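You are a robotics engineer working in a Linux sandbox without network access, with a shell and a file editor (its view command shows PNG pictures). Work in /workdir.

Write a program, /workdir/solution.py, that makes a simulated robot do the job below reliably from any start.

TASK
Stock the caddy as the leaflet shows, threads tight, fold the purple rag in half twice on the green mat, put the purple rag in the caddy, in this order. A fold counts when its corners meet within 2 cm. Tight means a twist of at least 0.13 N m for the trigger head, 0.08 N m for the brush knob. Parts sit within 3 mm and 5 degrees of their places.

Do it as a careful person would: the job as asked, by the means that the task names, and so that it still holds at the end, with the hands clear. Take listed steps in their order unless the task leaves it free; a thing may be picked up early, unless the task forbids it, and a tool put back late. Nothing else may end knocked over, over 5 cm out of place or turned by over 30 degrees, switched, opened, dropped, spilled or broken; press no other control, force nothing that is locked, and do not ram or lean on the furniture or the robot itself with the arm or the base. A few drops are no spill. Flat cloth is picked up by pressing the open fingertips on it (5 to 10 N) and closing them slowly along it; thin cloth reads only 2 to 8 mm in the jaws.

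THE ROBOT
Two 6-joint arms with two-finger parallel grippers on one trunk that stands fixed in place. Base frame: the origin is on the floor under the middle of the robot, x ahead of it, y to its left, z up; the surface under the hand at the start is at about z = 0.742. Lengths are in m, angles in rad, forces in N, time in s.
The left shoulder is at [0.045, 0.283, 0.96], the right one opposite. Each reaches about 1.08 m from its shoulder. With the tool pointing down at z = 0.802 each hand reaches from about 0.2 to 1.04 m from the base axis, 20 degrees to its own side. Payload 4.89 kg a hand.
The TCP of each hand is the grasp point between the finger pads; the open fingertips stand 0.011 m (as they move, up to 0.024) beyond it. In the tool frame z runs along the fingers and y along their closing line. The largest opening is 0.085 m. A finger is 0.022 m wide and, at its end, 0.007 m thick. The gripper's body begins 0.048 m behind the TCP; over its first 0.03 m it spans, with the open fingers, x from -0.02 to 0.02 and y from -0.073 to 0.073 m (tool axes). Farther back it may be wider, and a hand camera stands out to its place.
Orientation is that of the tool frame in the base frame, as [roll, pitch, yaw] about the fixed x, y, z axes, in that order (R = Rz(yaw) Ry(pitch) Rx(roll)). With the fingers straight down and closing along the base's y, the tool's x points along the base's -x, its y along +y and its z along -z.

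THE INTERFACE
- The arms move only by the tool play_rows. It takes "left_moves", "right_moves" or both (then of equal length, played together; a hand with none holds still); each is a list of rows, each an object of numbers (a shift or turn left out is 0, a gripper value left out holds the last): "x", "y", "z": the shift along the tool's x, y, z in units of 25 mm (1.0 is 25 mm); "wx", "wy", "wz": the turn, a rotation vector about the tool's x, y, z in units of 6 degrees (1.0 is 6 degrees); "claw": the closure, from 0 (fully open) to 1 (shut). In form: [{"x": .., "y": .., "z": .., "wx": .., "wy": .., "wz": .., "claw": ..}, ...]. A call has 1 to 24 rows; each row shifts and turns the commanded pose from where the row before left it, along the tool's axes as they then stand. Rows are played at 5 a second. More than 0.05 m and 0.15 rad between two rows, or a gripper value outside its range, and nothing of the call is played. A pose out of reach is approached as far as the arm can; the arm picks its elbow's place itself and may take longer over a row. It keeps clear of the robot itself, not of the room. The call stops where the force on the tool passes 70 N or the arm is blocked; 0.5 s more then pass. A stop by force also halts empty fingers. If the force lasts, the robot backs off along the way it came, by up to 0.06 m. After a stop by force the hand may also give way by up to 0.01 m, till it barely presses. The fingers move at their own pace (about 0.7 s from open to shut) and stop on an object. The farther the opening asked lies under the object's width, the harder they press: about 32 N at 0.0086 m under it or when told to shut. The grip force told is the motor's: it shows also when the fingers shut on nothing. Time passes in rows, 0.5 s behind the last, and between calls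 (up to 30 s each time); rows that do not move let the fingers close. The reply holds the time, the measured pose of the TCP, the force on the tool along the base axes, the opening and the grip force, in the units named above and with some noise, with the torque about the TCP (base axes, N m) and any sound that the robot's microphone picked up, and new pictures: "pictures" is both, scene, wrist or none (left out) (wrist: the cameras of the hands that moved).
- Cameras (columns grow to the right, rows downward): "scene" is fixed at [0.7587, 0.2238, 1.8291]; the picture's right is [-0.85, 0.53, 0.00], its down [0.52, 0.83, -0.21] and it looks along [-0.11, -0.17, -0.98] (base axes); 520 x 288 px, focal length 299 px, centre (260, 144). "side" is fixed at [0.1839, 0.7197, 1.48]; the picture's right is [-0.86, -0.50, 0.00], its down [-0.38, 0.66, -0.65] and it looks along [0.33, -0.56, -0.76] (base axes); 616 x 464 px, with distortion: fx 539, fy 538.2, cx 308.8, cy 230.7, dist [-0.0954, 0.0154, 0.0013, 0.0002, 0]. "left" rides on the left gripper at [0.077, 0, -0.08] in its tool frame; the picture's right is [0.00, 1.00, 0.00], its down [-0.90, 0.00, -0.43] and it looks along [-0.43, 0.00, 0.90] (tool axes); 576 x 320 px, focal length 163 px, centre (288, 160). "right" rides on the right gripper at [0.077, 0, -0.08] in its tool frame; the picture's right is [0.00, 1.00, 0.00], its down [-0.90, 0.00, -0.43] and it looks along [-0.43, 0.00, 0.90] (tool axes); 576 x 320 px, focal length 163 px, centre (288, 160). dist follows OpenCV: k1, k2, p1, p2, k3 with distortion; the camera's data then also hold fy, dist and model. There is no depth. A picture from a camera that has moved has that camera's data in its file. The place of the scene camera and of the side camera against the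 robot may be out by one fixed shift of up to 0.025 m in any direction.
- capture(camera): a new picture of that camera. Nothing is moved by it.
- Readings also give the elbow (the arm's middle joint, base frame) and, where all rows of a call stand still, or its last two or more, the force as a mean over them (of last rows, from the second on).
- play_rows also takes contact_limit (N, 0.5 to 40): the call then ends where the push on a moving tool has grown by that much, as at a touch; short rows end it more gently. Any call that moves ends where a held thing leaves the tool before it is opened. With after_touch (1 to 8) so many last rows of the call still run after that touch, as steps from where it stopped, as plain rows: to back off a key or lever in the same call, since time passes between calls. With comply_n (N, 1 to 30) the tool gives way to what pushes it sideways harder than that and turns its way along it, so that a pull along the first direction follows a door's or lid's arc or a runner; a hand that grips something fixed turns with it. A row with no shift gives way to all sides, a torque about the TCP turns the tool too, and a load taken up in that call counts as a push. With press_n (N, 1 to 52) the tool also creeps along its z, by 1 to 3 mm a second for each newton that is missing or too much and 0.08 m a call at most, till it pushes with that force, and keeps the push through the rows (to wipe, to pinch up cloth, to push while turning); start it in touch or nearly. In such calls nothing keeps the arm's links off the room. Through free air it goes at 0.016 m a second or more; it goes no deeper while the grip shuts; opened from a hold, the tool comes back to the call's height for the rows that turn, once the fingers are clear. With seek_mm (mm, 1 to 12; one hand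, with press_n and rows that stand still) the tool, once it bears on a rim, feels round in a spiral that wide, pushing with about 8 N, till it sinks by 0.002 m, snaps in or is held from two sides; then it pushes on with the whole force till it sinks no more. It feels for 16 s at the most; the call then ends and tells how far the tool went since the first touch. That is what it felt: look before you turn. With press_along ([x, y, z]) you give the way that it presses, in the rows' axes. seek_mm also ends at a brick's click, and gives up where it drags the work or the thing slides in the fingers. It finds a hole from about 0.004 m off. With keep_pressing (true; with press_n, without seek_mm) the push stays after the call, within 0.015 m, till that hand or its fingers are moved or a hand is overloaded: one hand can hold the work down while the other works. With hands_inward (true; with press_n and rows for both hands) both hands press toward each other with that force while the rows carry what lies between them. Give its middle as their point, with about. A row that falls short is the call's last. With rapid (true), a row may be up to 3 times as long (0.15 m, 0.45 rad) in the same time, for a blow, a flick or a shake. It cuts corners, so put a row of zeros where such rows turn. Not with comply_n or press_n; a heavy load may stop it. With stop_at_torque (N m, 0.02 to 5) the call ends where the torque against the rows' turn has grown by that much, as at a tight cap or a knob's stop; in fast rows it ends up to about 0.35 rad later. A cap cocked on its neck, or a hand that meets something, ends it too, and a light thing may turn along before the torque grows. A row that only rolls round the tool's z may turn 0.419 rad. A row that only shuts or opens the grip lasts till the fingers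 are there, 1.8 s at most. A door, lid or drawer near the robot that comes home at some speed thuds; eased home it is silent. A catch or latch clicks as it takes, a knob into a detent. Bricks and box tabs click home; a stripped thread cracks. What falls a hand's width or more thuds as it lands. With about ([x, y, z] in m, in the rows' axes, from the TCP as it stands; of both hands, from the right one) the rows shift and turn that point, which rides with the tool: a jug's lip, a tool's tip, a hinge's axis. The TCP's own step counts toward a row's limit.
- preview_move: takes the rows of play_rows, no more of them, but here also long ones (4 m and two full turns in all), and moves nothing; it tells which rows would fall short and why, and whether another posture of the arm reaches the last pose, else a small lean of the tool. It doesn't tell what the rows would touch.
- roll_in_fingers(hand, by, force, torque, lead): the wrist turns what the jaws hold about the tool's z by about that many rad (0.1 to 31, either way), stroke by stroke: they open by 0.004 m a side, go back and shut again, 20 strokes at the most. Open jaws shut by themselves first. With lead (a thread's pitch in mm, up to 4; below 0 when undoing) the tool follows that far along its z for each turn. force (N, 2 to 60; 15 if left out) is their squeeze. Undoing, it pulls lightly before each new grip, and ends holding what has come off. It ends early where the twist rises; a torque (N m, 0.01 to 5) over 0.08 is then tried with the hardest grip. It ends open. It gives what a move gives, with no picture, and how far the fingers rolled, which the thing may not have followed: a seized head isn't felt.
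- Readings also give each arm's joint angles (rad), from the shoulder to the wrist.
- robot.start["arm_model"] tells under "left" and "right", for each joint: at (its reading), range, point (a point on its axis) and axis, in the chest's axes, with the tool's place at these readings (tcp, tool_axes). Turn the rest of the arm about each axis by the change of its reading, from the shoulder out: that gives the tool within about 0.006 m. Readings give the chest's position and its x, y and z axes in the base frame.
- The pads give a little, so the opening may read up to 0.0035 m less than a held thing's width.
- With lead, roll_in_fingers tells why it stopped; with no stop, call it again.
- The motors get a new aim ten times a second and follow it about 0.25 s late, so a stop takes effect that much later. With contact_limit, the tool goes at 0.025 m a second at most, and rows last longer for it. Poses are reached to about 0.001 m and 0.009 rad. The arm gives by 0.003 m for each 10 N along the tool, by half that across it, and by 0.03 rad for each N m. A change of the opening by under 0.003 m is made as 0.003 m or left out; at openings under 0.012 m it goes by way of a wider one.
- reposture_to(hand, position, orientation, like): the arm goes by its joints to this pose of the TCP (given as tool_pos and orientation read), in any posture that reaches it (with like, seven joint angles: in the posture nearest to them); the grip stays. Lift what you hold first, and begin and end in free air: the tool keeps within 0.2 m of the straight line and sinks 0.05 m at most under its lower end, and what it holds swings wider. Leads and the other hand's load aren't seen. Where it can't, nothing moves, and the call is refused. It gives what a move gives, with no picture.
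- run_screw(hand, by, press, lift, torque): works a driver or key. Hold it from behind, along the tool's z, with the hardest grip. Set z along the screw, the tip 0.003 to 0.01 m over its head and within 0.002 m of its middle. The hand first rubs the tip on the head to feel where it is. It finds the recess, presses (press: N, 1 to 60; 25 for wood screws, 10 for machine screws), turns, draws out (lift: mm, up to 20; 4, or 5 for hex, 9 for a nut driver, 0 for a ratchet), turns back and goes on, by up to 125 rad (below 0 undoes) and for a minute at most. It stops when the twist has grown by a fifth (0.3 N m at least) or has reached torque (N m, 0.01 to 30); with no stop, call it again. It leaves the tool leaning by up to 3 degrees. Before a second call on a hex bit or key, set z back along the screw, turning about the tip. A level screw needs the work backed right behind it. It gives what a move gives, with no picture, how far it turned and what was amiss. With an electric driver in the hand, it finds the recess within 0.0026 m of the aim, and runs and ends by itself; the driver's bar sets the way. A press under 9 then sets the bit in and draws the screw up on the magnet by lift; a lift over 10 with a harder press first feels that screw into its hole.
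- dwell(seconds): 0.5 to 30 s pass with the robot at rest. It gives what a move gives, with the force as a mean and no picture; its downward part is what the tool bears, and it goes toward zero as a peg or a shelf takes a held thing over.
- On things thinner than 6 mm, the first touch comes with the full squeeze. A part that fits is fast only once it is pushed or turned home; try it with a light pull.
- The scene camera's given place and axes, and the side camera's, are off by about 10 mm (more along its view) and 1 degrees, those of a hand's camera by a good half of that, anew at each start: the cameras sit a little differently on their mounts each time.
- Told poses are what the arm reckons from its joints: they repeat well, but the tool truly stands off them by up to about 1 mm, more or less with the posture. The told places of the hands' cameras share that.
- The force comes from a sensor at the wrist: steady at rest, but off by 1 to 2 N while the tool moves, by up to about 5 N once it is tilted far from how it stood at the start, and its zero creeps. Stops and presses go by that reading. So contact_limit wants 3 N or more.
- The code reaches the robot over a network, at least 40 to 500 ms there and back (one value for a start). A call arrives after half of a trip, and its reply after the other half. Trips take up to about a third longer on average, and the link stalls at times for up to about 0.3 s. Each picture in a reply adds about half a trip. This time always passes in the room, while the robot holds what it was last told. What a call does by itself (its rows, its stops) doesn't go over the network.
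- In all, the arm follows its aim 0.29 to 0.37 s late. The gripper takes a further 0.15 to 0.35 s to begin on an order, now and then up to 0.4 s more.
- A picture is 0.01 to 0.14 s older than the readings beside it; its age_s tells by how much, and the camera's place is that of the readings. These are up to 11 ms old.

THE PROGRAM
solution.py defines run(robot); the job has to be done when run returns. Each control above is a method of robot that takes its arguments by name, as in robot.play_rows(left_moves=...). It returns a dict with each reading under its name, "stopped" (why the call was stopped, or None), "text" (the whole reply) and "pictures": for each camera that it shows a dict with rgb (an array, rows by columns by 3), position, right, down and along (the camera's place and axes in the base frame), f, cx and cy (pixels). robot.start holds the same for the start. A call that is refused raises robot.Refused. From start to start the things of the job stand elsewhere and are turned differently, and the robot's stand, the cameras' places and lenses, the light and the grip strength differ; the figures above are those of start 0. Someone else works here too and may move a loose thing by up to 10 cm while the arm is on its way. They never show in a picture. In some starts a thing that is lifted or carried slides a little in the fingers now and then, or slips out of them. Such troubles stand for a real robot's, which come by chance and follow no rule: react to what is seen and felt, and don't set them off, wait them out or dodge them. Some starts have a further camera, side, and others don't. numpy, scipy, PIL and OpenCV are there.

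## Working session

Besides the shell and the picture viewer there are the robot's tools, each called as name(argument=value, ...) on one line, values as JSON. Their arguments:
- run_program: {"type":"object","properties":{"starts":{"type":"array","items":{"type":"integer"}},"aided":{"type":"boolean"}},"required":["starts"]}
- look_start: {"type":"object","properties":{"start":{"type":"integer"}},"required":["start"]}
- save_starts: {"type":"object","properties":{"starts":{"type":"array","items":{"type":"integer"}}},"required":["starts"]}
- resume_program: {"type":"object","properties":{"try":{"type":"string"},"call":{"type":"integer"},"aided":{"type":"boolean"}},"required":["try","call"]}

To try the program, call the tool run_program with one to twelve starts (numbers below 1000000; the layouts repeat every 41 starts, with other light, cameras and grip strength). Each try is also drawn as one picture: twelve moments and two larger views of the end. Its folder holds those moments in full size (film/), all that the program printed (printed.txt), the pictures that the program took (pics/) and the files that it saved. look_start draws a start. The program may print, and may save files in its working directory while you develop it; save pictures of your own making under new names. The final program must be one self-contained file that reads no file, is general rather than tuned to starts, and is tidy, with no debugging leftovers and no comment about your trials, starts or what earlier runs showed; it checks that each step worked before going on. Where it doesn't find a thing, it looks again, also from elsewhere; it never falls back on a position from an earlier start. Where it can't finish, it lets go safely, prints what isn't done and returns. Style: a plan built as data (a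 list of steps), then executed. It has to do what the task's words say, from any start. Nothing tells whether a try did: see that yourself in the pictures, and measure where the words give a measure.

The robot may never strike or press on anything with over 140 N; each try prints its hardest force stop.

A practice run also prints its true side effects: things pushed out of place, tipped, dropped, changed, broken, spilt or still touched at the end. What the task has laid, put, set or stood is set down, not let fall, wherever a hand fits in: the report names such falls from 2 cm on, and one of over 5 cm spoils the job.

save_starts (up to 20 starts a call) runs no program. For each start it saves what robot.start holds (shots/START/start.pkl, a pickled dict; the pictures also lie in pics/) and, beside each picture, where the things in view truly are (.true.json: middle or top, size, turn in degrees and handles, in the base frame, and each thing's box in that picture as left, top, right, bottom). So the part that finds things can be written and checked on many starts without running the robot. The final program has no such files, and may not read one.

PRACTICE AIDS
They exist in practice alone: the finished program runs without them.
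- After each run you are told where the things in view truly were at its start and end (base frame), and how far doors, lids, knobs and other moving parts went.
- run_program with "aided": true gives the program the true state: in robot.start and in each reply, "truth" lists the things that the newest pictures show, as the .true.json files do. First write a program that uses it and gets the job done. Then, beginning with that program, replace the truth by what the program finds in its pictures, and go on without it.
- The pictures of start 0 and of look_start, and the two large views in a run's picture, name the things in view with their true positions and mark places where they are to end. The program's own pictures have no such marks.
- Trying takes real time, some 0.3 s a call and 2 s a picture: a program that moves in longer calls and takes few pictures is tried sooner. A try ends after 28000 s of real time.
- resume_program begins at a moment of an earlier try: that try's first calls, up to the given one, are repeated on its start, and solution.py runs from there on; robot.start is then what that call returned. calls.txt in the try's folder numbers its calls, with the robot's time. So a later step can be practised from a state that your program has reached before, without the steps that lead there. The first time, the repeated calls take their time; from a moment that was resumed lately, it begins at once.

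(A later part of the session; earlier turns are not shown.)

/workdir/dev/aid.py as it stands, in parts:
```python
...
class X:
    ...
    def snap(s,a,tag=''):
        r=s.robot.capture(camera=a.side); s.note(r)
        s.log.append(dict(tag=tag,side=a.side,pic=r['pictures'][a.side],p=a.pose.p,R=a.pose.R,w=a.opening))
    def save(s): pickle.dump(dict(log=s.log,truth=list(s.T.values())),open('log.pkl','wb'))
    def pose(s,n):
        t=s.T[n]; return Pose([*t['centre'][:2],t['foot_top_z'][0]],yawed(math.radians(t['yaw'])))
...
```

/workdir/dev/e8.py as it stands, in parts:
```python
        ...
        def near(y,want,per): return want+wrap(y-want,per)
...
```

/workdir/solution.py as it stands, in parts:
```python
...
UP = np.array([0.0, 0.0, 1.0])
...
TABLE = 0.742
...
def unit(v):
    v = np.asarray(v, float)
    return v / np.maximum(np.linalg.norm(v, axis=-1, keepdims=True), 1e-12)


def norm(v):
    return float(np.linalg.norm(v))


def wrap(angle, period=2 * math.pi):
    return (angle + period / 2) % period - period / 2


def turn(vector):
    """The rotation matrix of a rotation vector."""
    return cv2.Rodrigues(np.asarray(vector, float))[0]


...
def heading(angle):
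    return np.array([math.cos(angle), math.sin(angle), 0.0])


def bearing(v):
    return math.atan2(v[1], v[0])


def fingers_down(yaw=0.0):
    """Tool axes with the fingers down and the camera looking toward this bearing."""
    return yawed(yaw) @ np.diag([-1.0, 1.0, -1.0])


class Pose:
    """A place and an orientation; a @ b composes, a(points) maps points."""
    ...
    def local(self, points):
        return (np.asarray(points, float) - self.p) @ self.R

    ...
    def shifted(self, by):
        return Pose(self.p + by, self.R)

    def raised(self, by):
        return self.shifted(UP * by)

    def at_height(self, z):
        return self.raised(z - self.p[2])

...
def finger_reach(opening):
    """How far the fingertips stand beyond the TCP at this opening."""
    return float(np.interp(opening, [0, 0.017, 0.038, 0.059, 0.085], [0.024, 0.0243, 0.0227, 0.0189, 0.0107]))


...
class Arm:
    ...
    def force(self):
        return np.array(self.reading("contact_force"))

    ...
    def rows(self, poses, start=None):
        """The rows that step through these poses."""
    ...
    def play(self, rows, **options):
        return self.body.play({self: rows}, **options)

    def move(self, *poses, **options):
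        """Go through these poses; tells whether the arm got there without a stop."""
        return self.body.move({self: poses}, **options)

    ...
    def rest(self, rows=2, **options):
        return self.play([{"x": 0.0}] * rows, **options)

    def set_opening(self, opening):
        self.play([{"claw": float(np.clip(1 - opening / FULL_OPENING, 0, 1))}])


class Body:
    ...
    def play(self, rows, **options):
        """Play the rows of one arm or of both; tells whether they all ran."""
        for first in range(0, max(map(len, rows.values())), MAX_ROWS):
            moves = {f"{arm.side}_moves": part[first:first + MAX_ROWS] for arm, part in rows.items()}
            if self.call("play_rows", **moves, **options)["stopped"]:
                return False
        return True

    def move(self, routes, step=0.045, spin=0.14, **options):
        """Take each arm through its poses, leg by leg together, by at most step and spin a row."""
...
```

View /workdir/view/a.png

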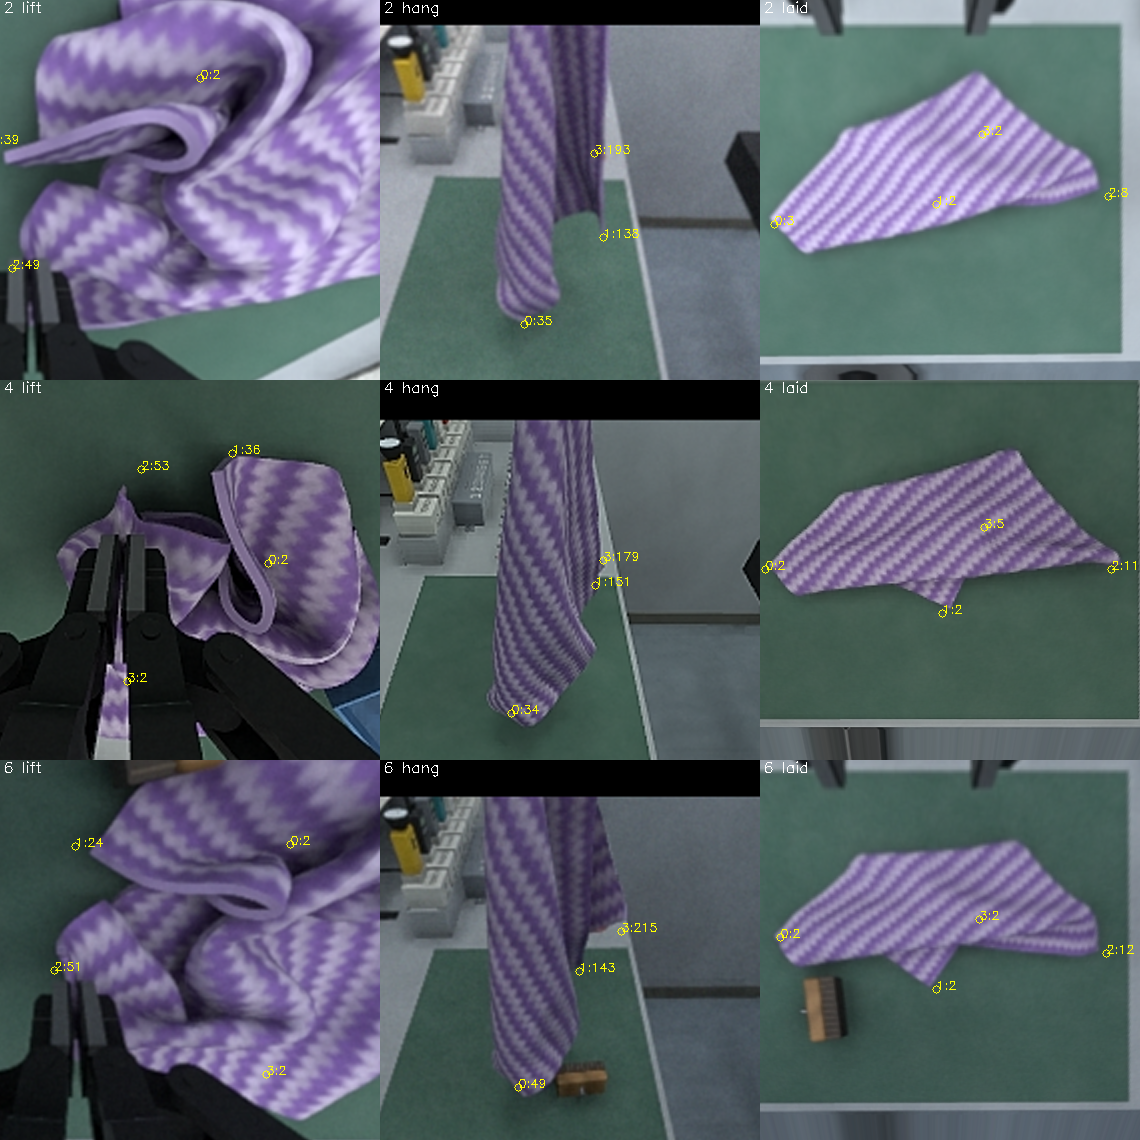

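```bash
cd /workdir; cat > dev/cl.py <<'E'
import os,re
START=int(re.findall(r'start(\d+)',os.getcwd())[-1]); V=START//41
def clear(x):
    b=x.b; L,R=b.arms; M=np.array(x.T['green mat_top']['top'])
    b.move({L:[Pose([0.4,0.6,1.05],fingers_down())],R:[Pose([M[0]-0.05,M[1]-0.25,1.05],fingers_down())]}); x.snap(R)
    C=x.pose('caddy')
    for n,tip,w,xy in (('square bottle',0.068,0.05,(-0.06,-0.1)),('roll cover',0.05,0.046,(0.06,-0.1)),('lint roll',0.05,0.039,(0.06,0.02)),('seat brush',0.012,0.035,(-0.05,0.01)),('brush knob',0.01,0.028,(0,-0.04))):
        P=x.pose(n); yaw=wrap(P.yaw+(np.pi/2 if 'brush' in n else 0),np.pi if 'brush' in n else np.pi/2)
        G=Pose(P.p+UP*(tip+finger_reach(w)),fingers_down(yaw))
        R.set_opening(w+0.022); R.move(R.pose.at_height(0.95),G.at_height(0.95),G); R.set_opening(0)
        D=Pose(C([*xy,0])*[1,1,0]+UP*(G.p[2]+0.007),fingers_down(0))
        if 'knob' in n or 'brush' in n: D=D.raised(0.07)
        R.move(G.at_height(1.0),D.at_height(1.0),D); R.set_opening(w+0.02); R.move(D.at_height(1.0))
    R.move(Pose([M[0],M[1]-0.15,1.05],fingers_down())); x.snap(R,'cleared')
def corners(x): return np.array(x.T['purple rag']['own_corners'])
def rag(x,tag,cam=None):
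    L,R=x.b.arms
    x.snap(cam or R,tag); c=corners(x); t=x.T['purple rag']
    x.log[-1]['corners']=c
    print(tag,'t%.0f'%x.b.readings['clock'],'w%.1f %.1f'%(L.opening*1000,R.opening*1000),'open',t.get('lies_open'),'top %.0f'%((t['top_z']-TABLE)*1000),' '.join('(%d,%d,%d)'%tuple(p) for p in ((c-[0,0,TABLE])*1000).round()),'|',' '.join(a.side[0]+'(%d,%d,%d)'%tuple(p) for a in (L,R) for p in (a.pose.local(c)*1000).round() if norm(p)<60),{k:v for k,v in t.items() if k not in('name','centre','corners','top_z','own_corners','lies_open','box')} or '')
def pinch(x,G,op=0.03,force=7,high=0.012):
    """G: {arm: pose with fingertip point as p}"""
    b=x.b; c0=1-op/0.085
    b.play({a:[{'claw':c0}] for a in G})
    P={a:g.shifted(-g.axis*finger_reach(op)+UP*high) for a,g in G.items()}
    b.move({a:[a.pose.at_height(max(a.pose.p[2],0.92)),p.at_height(0.92),p] for a,p in P.items()})
    for a in G:
        a.play(a.rows([a.pose.raised(-0.004*(i+1)) for i in range(int(high/0.004)+2)]),contact_limit=4)
        a.play([{'claw':c0}]*2+[{'claw':c0+(1-c0)*(i+1)/6} for i in range(6)]+[{'claw':1.0}]*2,press_n=force,press_along=(-a.pose.R[2]).tolist())
        print('   pinch',a.side,'z %.1f w %.1f'%((a.pose.p[2]-TABLE)*1000,a.opening*1000),a.force)
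def tip(a): return Pose(a.pose([0,0,0.024]),a.pose.R)
def tcp(p,R): return Pose(p-R[:,2]*0.024,R)
def flat(p): return np.array([p[0],p[1],TABLE])
def look(x,tag,c=None):
    L,R=x.b.arms; c=corners(x).mean(0) if c is None else c
    x.b.move({L:[L.pose.at_height(1.0),Pose([0.45,0.35,1.02],fingers_down(-1.0))],R:[R.pose.at_height(1.0),Pose([c[0],c[1]-0.0,1.0],fingers_down(np.pi/2))]}); rag(x,tag)
E
cat > dev/c2.py <<'E'
def run(robot):
    x=X(robot); b=x.b; L,R=b.arms
    try:
        clear(x); M=np.array(x.T['green mat_top']['top'])
        op=[0.03,0.03,0.02][V]; lean=[0,0.6,0.6][V]
        rag(x,'start'); c=corners(x)
        e=unit((c[2]-c[3])*[1,1,0])
        pinch(x,{L:Pose(flat(c[3]+heading(np.radians(190))*0.02),fingers_down(np.radians(-130))),R:Pose(flat(c[2]+np.array([0.016,0.012,0])),fingers_down(np.radians(0)))},0.035,high=0.024)
        b.move({a:[a.pose.raised(0.05)] for a in b.arms},step=0.02); rag(x,'lift')
        yc=M[1]-0.10; x0=M[0]-0.14; half=0.11
        RL,RR=fingers_down(-np.pi/2),fingers_down(np.pi/2)
        def both(X,z,half,tilt=0): return {L:[tcp(np.array([X,yc+half,TABLE+z]),turn([0,tilt,0])@RL)],R:[tcp(np.array([X,yc-half,TABLE+z]),turn([0,tilt,0])@RR)]}
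        b.move({a:[a.pose.at_height(1.0)] for a in b.arms},step=0.03)
        b.move(both(x0,0.31,0.10),step=0.03); R.rest(3); rag(x,'hang'); print(L.force,R.force)
        for k in range(8):
            half=0.105+0.005*k; b.move(both(x0,0.31,half)); b.play({a:[{'x':0}]*2 for a in b.arms}); print('  half',half,L.force,R.force)
            if R.force[1]-L.force[1]>4: break
        rag(x,'hang2'); half-=0.003
        b.move(both(x0-0.02,0.275,half),step=0.02)
        b.move(both(x0+0.02,0.25,half),step=0.02)
        b.move(both(x0+0.275,0.012,half),step=0.02); rag(x,'down')
        b.play({a:[{'claw':0.6}] for a in b.arms}); look(x,'laid')
        c=corners(x)
        # fold 1: far edge to near edge
        far=np.argsort(-c[:,0])[:2]; near=np.argsort(c[:,0])[:2]; far=far[np.argsort(-c[far,1])]; near=near[np.argsort(-c[near,1])]
        e=unit((c[far[1]]-c[far[0]])*[1,1,0]); n=np.cross(e,UP)
        G={L:Pose(flat(c[far[0]]+e*0.012+n*(op/2-0.003)),fingers_down(bearing(e))),R:Pose(flat(c[far[1]]-e*0.012+n*(op/2-0.003)),fingers_down(bearing(-e)))}
        pinch(x,G,op); rag(x,'pinched')
        ax=np.cross(UP,n); W={}
        for a,i,j in ((L,far[0],near[0]),(R,far[1],near[1])):
            s=tip(a); goal=flat(c[j])+(e if a is L else -e)*0.012; W[a]=[]
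            for t in np.linspace(0,1,13)[1:]:
                W[a].append(tcp(s.p+(goal-s.p)*(1-np.cos(np.pi*t))/2+UP*(0.085*np.sin(np.pi*t)+0.014*t),turn(ax*lean*t)@s.R))
        b.move(W,step=0.02); rag(x,'over')
        b.play({a:[{'claw':0.7}] for a in b.arms}); b.move({a:[a.pose.shifted(n*0.02-a.pose.axis*0.03)] for a in b.arms},step=0.02); look(x,'fold1')
    finally: x.save()
E
cat src/[0-4]* dev/armmodel.py dev/aid.py dev/cl.py dev/c2.py > solution.py
```

```text
(no output)
```

run_program(starts=[2,43,84], aided=true)

```text
start 2: the program ran to its end; ended at 184 s after 78 calls; force stops 0; side effects: none; picture: runs/017_start2/film.png
truly, at the start (base frame, m): square bottle middle [0.469, -0.183, 0.806], turned -9.0 degrees; dip tube middle [0.5, 0.4, 0.814], turned -90.0 degrees; seat brush middle [0.641, -0.319, 0.765], turned 127.0 degrees; roller handle middle [0.663, 0.387, 0.826], turned -172.0 degrees; lint roll middle [0.461, -0.27, 0.78], turned 148.0 degrees; roll cover middle [0.741, -0.345, 0.78], turned 137.0 degrees; trigger head middle [0.812, 0.4, 0.756], turned 77.0 degrees; brush knob middle [0.563, -0.349, 0.755], turned 66.0 degrees; purple rag middle [0.624, -0.099, 0.758], its own corners [[0.598, -0.089, 0.744], [0.547, -0.166, 0.781], [0.577, -0.203, 0.744], [0.768, -0.041, 0.745]], 40% lying open; green mat top [0.6, -0.01, 0.742], turned 90.0 degrees; caddy top [0.555, 0.218, 0.747], turned 86.0 degrees; caddy middle [0.597, 0.215, 0.766], turned -94.0 degrees; torch middle [0.824, -0.55, 0.883], turned -90.0 degrees; red plug middle [0.634, -0.521, 0.747], turned 90.0 degrees; tank lid middle [0.585, 0.53, 0.756], turned -90.0 degrees; waste tank middle [0.71, 0.53, 0.79], turned -90.0 degrees
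truly, at the end (base frame, m): square bottle middle [0.502, 0.282, 0.811], turned 0.0 degrees; dip tube middle [0.5, 0.4, 0.814], turned -90.0 degrees; seat brush middle [0.611, 0.264, 0.77], turned 86.0 degrees; roller handle middle [0.663, 0.387, 0.826], turned -172.0 degrees; lint roll middle [0.615, 0.155, 0.785], turned 180.0 degrees; roll cover middle [0.493, 0.161, 0.785], turned -179.0 degrees; trigger head middle [0.812, 0.4, 0.756], turned 77.0 degrees; brush knob middle [0.558, 0.218, 0.76], turned 91.0 degrees; purple rag middle [0.513, -0.108, 0.747], its own corners [[0.477, 0.032, 0.745], [0.476, -0.246, 0.744], [0.415, -0.245, 0.746], [0.421, 0.028, 0.752]], 59% lying open; green mat top [0.6, -0.01, 0.742], turned 90.0 degrees; caddy top [0.555, 0.218, 0.747], turned 86.0 degrees; vent cap middle [0.475, 0.555, 0.753], turned -90.0 degrees; caddy middle [0.597, 0.215, 0.766], turned -94.0 degrees; tank lid middle [0.585, 0.53, 0.756], turned -90.0 degrees; waste tank middle [0.71, 0.53, 0.79], turned -90.0 degrees; float middle [0.59, 0.615, 0.751], turned -90.0 degrees
True
start t85 w85.2 47.5 open 0.4 top 54 (598,-89,2) (547,-166,39) (577,-203,2) (768,-41,3) |  
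   pinch left z 27.5 w 6.0 [ 0.5 -0.9  7.3]
   pinch right z 26.8 w 1.9 [-0.1 -0.6  7.2]
lift t112 w3.1 1.9 open 0.38 top 62 (598,-89,2) (577,-183,34) (587,-202,43) (757,-36,50) | l(12,0,27) r(16,8,40) r(6,-11,31) 
hang t119 w2.9 1.9 open 0.16 top 323 (468,-2,42) (389,-242,77) (467,-216,302) (461,4,307) | l(14,1,28) r(7,-6,33) 
[-0.1  0.   0.3] [ 0.2 -0.2  0.1]
  half 0.105 [0.1 0.2 0.4] [-0.3  0.1 -0.2]
  half 0.11 [-0.5  0.   0.2] [ 0.2  0.5 -0.1]
  half 0.11499999999999999 [-0.1 -0.3  0.2] [ 0.2  0.2 -0.4]
  half 0.12 [-0.1 -1.   0. ] [ 0.5  0.5 -0.2]
  half 0.125 [-0.3 -4.   0. ] [ 0.1  4.3 -0.2]
hang2 t131 w2.9 1.9 open 0.11 top 321 (472,-2,43) (423,-253,65) (468,-238,299) (461,29,307) | l(15,1,27) r(5,-9,35) 
down t138 w2.9 1.9 open 0.96 top 24 (466,28,3) (470,-250,2) (741,-238,2) (736,27,9) | l(15,0,28) r(5,-6,32) 
laid t144 w33.6 34.1 open 1.0 top 15 (465,28,3) (470,-250,2) (756,-244,3) (757,29,2) |  
   pinch left z 26.8 w 4.1 [-3.1 -0.3  6.7]
   pinch right z 27.1 w 4.3 [0.  0.7 7.8]
pinched t171 w4.1 4.3 open 0.95 top 17 (477,32,3) (476,-246,2) (744,-242,1) (744,28,3) | l(12,1,24) r(10,-1,26) 
over t177 w4.1 4.3 open 0.47 top 28 (477,32,3) (476,-246,2) (470,-248,10) (466,27,14) | l(17,12,35) l(12,1,25) r(9,-7,34) r(11,-1,26) 
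fold1 t184 w25.9 25.2 open 0.59 top 19 (477,32,3) (476,-246,2) (415,-245,4) (421,28,10) |

start 43: the program ran to its end; ended at 176 s after 82 calls; force stops 0; side effects: none; picture: runs/017_start43/film.png
truly, at the start (base frame, m): square bottle middle [0.469, -0.183, 0.806], turned -9.0 degrees; dip tube middle [0.5, 0.4, 0.814], turned -90.0 degrees; seat brush middle [0.641, -0.319, 0.765], turned 127.0 degrees; roller handle middle [0.663, 0.387, 0.826], turned -172.0 degrees; lint roll middle [0.461, -0.27, 0.78], turned 148.0 degrees; roll cover middle [0.741, -0.345, 0.78], turned 137.0 degrees; trigger head middle [0.812, 0.4, 0.756], turned 77.0 degrees; brush knob middle [0.563, -0.349, 0.755], turned 66.0 degrees; purple rag middle [0.624, -0.099, 0.758], its own corners [[0.598, -0.089, 0.744], [0.547, -0.166, 0.781], [0.577, -0.203, 0.744], [0.768, -0.041, 0.745]], 40% lying open; green mat top [0.6, -0.01, 0.742], turned 90.0 degrees; caddy top [0.555, 0.218, 0.747], turned 86.0 degrees; torch middle [0.824, -0.55, 0.883], turned -90.0 degrees; caddy middle [0.597, 0.215, 0.766], turned -94.0 degrees; red plug middle [0.634, -0.521, 0.747], turned 90.0 degrees; red plug middle [0.634, -0.567, 0.747], turned 90.0 degrees; radio middle [0.824, -0.64, 0.89], turned -90.0 degrees
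truly, at the end (base frame, m): square bottle middle [0.503, 0.282, 0.811], turned 0.0 degrees; dip tube middle [0.5, 0.4, 0.814], turned -90.0 degrees; seat brush middle [0.608, 0.257, 0.77], turned 103.0 degrees; roller handle middle [0.663, 0.387, 0.826], turned -172.0 degrees; lint roll middle [0.614, 0.154, 0.785], turned 180.0 degrees; roll cover middle [0.492, 0.163, 0.785], turned 180.0 degrees; trigger head middle [0.812, 0.4, 0.756], turned 77.0 degrees; brush knob middle [0.558, 0.218, 0.76], turned 91.0 degrees; purple rag middle [0.522, -0.106, 0.747], its own corners [[0.479, 0.036, 0.746], [0.477, -0.242, 0.744], [0.436, -0.247, 0.746], [0.426, 0.027, 0.75]], 56% lying open; green mat top [0.6, -0.01, 0.742], turned 90.0 degrees; caddy top [0.555, 0.218, 0.747], turned 86.0 degrees; vent cap middle [0.475, 0.555, 0.753], turned -90.0 degrees; caddy middle [0.597, 0.215, 0.766], turned -94.0 degrees; tank lid middle [0.585, 0.53, 0.756], turned -90.0 degrees; waste tank middle [0.71, 0.53, 0.79], turned -90.0 degrees; float middle [0.59, 0.615, 0.751], turned -90.0 degrees
True
start t85 w85.2 47.7 open 0.4 top 54 (598,-89,2) (547,-166,39) (577,-203,2) (768,-41,3) |  
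   pinch left z 26.4 w 3.6 [-1.6  1.4  7.6]
   pinch right z 27.2 w 2.7 [ 0.9 -1.   6.6]
lift t106 w3.6 2.7 open 0.38 top 65 (598,-89,2) (580,-184,32) (588,-191,47) (758,-35,56) | l(14,1,21) r(13,7,42) r(4,0,27) 
hang t114 w3.6 2.7 open 0.17 top 322 (462,21,44) (404,-231,45) (461,-210,306) (461,4,313) | l(14,0,21) r(0,0,28) 
[ 0.4  1.  -0.4] [ 0.   0.4 -0.8]
  half 0.105 [0.4 0.2 0.6] [ 0.1  0.7 -0.5]
  half 0.11 [ 0.7  0.5 -0.9] [-0.7  0.6 -0.9]
  half 0.11499999999999999 [ 0.6  0.1 -0.4] [-0.4  0.4 -1.3]
  half 0.12 [ 0.   0.5 -1.3] [ 0.   0.2 -1.7]
  half 0.125 [ 0.1  0.3 -0.8] [ 0.3  0.7 -0.7]
  half 0.13 [-0.6 -0.3 -0.3] [ 0.   0.8 -0.5]
  half 0.135 [ 0.7 -3.5 -0.8] [ 0.2  4.8 -0.1]
hang2 t130 w3.6 2.7 open 0.07 top 324 (484,18,45) (444,-241,39) (460,-242,306) (460,38,314) | l(14,1,21) r(-1,0,28) 
down t138 w3.6 2.7 open 0.94 top 25 (467,32,4) (465,-245,2) (735,-239,9) (736,38,15) | l(14,1,21) r(-1,0,27) 
laid t145 w34.5 33.9 open 1.0 top 8 (467,32,4) (465,-245,2) (760,-231,2) (760,37,2) |  
   pinch left z 26.3 w 3.3 [-3.2  0.   6.5]
   pinch right z 27.1 w 3.6 [-1.5 -0.1  6.5]
pinched t163 w3.3 3.6 open 0.97 top 14 (479,36,4) (478,-242,2) (749,-233,1) (748,37,2) | l(12,1,25) r(14,0,26) 
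over t169 w3.3 3.3 open 0.48 top 24 (479,36,4) (478,-242,2) (466,-247,10) (467,32,15) | l(16,4,39) l(12,0,23) r(10,-6,38) r(15,-1,25) 
fold1 t176 w25.2 25.2 open 0.56 top 20 (479,36,4) (477,-242,2) (436,-247,4) (426,27,8) |

start 84: the program ran to its end; ended at 175 s after 80 calls; force stops 0; side effects: none; picture: runs/017_start84/film.png
truly, at the start (base frame, m): square bottle middle [0.469, -0.183, 0.806], turned -9.0 degrees; dip tube middle [0.5, 0.4, 0.814], turned -90.0 degrees; seat brush middle [0.641, -0.319, 0.765], turned 127.0 degrees; roller handle middle [0.663, 0.386, 0.826], turned -172.0 degrees; lint roll middle [0.461, -0.27, 0.78], turned 148.0 degrees; roll cover middle [0.741, -0.346, 0.78], turned 137.0 degrees; trigger head middle [0.812, 0.4, 0.756], turned 77.0 degrees; brush knob middle [0.563, -0.35, 0.755], turned 66.0 degrees; purple rag middle [0.624, -0.099, 0.758], its own corners [[0.598, -0.089, 0.744], [0.547, -0.166, 0.781], [0.577, -0.203, 0.744], [0.768, -0.041, 0.745]], 40% lying open; green mat top [0.6, -0.01, 0.742], turned 90.0 degrees; caddy top [0.555, 0.218, 0.747], turned 86.0 degrees; caddy middle [0.597, 0.215, 0.766], turned -94.0 degrees; red plug middle [0.634, -0.521, 0.747], turned 90.0 degrees; red lead middle [0.519, -0.544, 0.743]; red plug middle [0.634, -0.567, 0.747], turned 90.0 degrees; tank lid middle [0.585, 0.53, 0.756], turned -90.0 degrees
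truly, at the end (base frame, m): square bottle middle [0.5, 0.282, 0.811], turned 0.0 degrees; dip tube middle [0.5, 0.4, 0.814], turned -90.0 degrees; seat brush middle [0.613, 0.264, 0.77], turned 93.0 degrees; roller handle middle [0.663, 0.386, 0.826], turned -172.0 degrees; lint roll middle [0.611, 0.154, 0.785], turned -180.0 degrees; roll cover middle [0.494, 0.163, 0.785], turned 180.0 degrees; trigger head middle [0.812, 0.4, 0.756], turned 77.0 degrees; brush knob middle [0.558, 0.23, 0.76], turned 85.0 degrees; purple rag middle [0.614, -0.108, 0.744], its own corners [[0.466, 0.03, 0.748], [0.466, -0.248, 0.744], [0.761, -0.244, 0.744], [0.763, 0.031, 0.744]], 100% lying open; green mat top [0.6, -0.01, 0.742], turned 90.0 degrees; caddy top [0.555, 0.218, 0.747], turned 86.0 degrees; vent cap middle [0.475, 0.555, 0.753], turned -90.0 degrees; caddy middle [0.597, 0.215, 0.766], turned -94.0 degrees; tank lid middle [0.585, 0.53, 0.756], turned -90.0 degrees; waste tank middle [0.71, 0.53, 0.79], turned -90.0 degrees; float middle [0.59, 0.615, 0.751], turned -90.0 degrees
True
start t84 w85.1 48.1 open 0.4 top 54 (598,-89,2) (547,-166,39) (577,-203,2) (768,-41,3) |  
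   pinch left z 27.5 w 7.9 [-0.3  0.8  7. ]
   pinch right z 26.1 w 3.2 [-1.8  0.7  8. ]
lift t111 w3.2 3.2 open 0.39 top 61 (598,-89,2) (580,-185,32) (590,-194,48) (765,-36,48) | l(17,6,29) r(14,8,41) r(4,-1,25) 
hang t118 w2.9 3.2 open 0.15 top 321 (471,17,40) (419,-241,46) (461,-213,309) (468,9,306) | l(19,8,27) r(2,-1,25) 
[ 0.6  0.6 -0.3] [ 0.5  0.7 -0.2]
  half 0.105 [-0.4  0.5 -0.2] [0.  1.  0.2]
  half 0.11 [-0.4  0.7 -0.4] [-0.3  0.8 -0.1]
  half 0.11499999999999999 [ 0.   1.4 -0.3] [ 0.   1.1 -0.2]
  half 0.12 [-0.2  0.8 -0.5] [-0.3  0.7 -0.1]
  half 0.125 [-0.4 -0.3  0.3] [ 0.1  1.3 -0.2]
  half 0.13 [ 0.2 -2.6 -1. ] [ 0.   4.4 -0.1]
hang2 t132 w2.9 3.2 open 0.07 top 321 (477,17,40) (449,-244,41) (461,-241,309) (468,37,306) | l(18,7,28) r(2,-1,25) 
down t140 w2.9 3.2 open 0.95 top 22 (465,30,6) (464,-248,2) (735,-240,10) (742,35,8) | l(19,7,28) r(2,-1,25) 
laid t146 w34.0 34.0 open 1.0 top 8 (465,30,6) (464,-248,2) (760,-242,2) (760,32,3) |  
   pinch left z 26.5 w 0.0 [-2.   1.2  7.4]
   pinch right z 25.7 w 0.0 [-0.2  2.   6.5]
pinched t166 w0.0 0.0 open 1.0 top 9 (466,30,6) (466,-248,2) (756,-242,1) (763,31,2) | l(13,10,25) r(12,-2,25) 
over t168 w0.0 0.0 open 1.0 top 8 (466,30,6) (466,-248,2) (761,-244,2) (763,31,2) |  
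fold1 t174 w25.9 25.9 open 1.0 top 8 (466,30,6) (466,-248,2) (761,-244,2) (763,31,2) |
```

```bash
cd /workdir
python3 tools/cv.py 4 017_start2 017_start43 tags=laid,pinched,over,fold1
```

```text
(no output)
```

View /workdir/view/a.png

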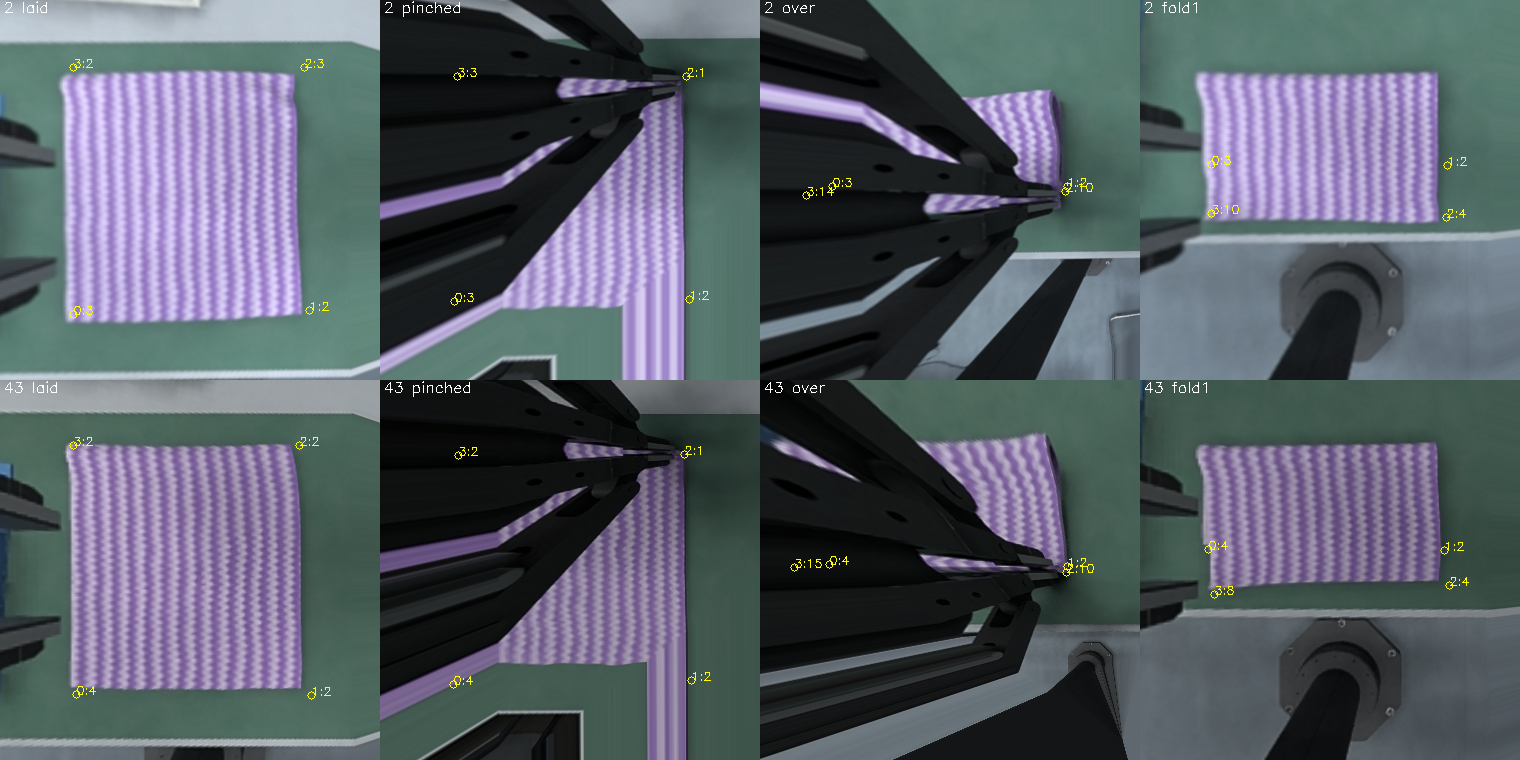

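```bash
cd /workdir; cat >> dev/cl.py <<'E'
def spread(x,M):
    b=x.b; L,R=b.arms
    b.move({a:[a.pose.raised(0.05)] for a in b.arms},step=0.02)
    yc=M[1]-0.12; x0=M[0]-0.14
    RL,RR=fingers_down(-np.pi/2),fingers_down(np.pi/2)
    def both(X,z,half): return {L:[tcp(np.array([X,yc+half,TABLE+z]),RL)],R:[tcp(np.array([X,yc-half,TABLE+z]),RR)]}
    b.move({a:[a.pose.at_height(1.0)] for a in b.arms},step=0.03)
    b.move(both(x0,0.31,0.10),step=0.03); b.play({a:[{'x':0}]*3 for a in b.arms})
    b.move(both(x0,0.31,0.15),step=0.004,contact_limit=3); half=(L.pose.p[1]-R.pose.p[1])/2-0.003
    rag(x,'hang %.3f'%half)
    W=[both(x0-0.02,0.275,half),both(x0+0.02,0.25,half),both(x0+0.275,0.012,half)]
    b.move({a:[w[a][0] for w in W] for a in b.arms},step=0.02)
    b.play({a:[{'claw':0.6}] for a in b.arms}); look(x,'laid')
def first(x,M):
    L,R=x.b.arms; c=corners(x)
    pinch(x,{L:Pose(flat(c[3]+heading(np.radians(190))*0.02),fingers_down(np.radians(-130))),R:Pose(flat(c[2]+np.array([0.016,0.012,0])),fingers_down(np.radians(0)))},0.035,high=0.024)
    spread(x,M)
def arc(s,goal,ax,lean,h,end): return [tcp(s.p+(goal-s.p)*(1-np.cos(np.pi*t))/2+UP*(h*np.sin(np.pi*t)+end*t),turn(ax*lean*t)@s.R) for t in np.linspace(0,1,13)[1:]]
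def fold1(x,op,lean,short,rel,end=0.014):
    b=x.b; L,R=b.arms; c=corners(x)
    far=np.argsort(-c[:,0])[:2]; near=np.argsort(c[:,0])[:2]; far=far[np.argsort(-c[far,1])]; near=near[np.argsort(-c[near,1])]
    e=unit((c[far[1]]-c[far[0]])*[1,1,0]); n=np.cross(e,UP)
    G={L:Pose(flat(c[far[0]]+e*0.012+n*(op/2-0.003)),fingers_down(bearing(e))),R:Pose(flat(c[far[1]]-e*0.012+n*(op/2-0.003)),fingers_down(bearing(-e)))}
    pinch(x,G,op); x.snap(R); c=corners(x)
    b.move({a:arc(tip(a),flat(c[j])+(e if a is L else -e)*0.012-n*short,np.cross(UP,n),lean,0.085,end) for a,j in ((L,near[0]),(R,near[1]))},step=0.02)
    b.play({a:[{'claw':1-rel/0.085}] for a in b.arms}); b.move({a:[a.pose.shifted(-a.pose.axis*0.05)] for a in b.arms},step=0.015); look(x,'fold1')
    c=corners(x); print('   FOLD1',op,lean,short,rel,[(((c[i]-c[j])@n*1000).round(),((c[i]-c[j])@e*1000).round()) for i,j in zip(far,near)])
def fold2(x,op,lean,short,rel,along):
    b=x.b; L,R=b.arms; c=corners(x); o=np.argsort(c[:,1]); r,l=o[:2],o[2:]
    n=unit((c[l].mean(0)-c[r].mean(0))*[1,1,0]); e=np.cross(n,UP); edge=c[r][np.argmin(c[r]@n)]; edge=edge+e*((c[r].mean(0)-edge)@e)
    pinch(x,{R:Pose(flat(edge+e*along+n*(op/2-0.004)),fingers_down(bearing(e)))},op,high=0.02); rag(x,'pinched2'); c=corners(x)
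    R.move(*arc(tip(R),flat(c[l].mean(0))+e*along-n*short,np.cross(UP,n),lean,0.08,0.022),step=0.02); rag(x,'over2')
    R.set_opening(rel); R.move(R.pose.shifted(-R.pose.axis*0.06),step=0.015); look(x,'fold2')
    c=corners(x); print('   FOLD2',op,lean,short,rel,along,[(((p-c[l].mean(0))@n*1000).round(),((p-c[l].mean(0))@e*1000).round()) for p in c[[*r,*l]]])
def carry(x,op,along,rel):
    b=x.b; L,R=b.arms; c=corners(x); n=np.array([0,-1.,0]); e=np.array([1.,0,0]); p=np.array([c[:,0].mean(),c[:,1].max(),TABLE])
    pinch(x,{R:Pose(p+e*along+n*(op/2-0.004),fingers_down(0))},op,high=0.03,force=9); rag(x,'pinched4')
    s=tip(R); R.move(tcp(s.p+n*0.03+UP*0.1,s.R),tcp(s.p+n*0.06+UP*0.17,s.R),step=0.02); R.rest(3)
    H=R.pose; L.move(Pose(H.p+[0,0.26,-0.02],turn([-1.0,0,0])@fingers_down(np.pi/2))); rag(x,'side',L); L.move(Pose([0.45,0.35,1.02],fingers_down(-1.0)))
    R.move(tcp(s.p+n*0.25+UP*0.17,s.R),tcp(s.p+n*0.25+UP*0.115,s.R),tcp(s.p+n*0.13+UP*0.02,s.R),step=0.02); rag(x,'over4')
    R.set_opening(rel); R.move(R.pose.shifted(-R.pose.axis*0.06),step=0.015); look(x,'carried')
E
cat > dev/c3.py <<'E'
def run(robot):
    x=X(robot); b=x.b; L,R=b.arms
    try:
        clear(x); M=np.array(x.T['green mat_top']['top']); first(x,M)
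        fold1(x,*[(0.032,0.0,0.03,0.016),(0.032,0.6,0.03,0.016),(0.032,0.6,0.03,0.03),(0.032,0.9,0.03,0.02)][V])
        fold2(x,*[(0.05,0.6,0.04,0.03,0.07),(0.04,0.6,0.035,0.025,0.05),(0.05,0.6,0.04,0.04,0.035),(0.06,0.9,0.045,0.03,0.06)][V])
        carry(x,*[(0.06,0.07,0.05),(0.07,0.015,0.05),(0.07,0.04,0.06),(0.05,0.04,0.04)][V])
    finally: x.save()
E
cat src/[0-4]* dev/armmodel.py dev/aid.py dev/cl.py dev/c3.py > solution.py
```

```text
(no output)
```

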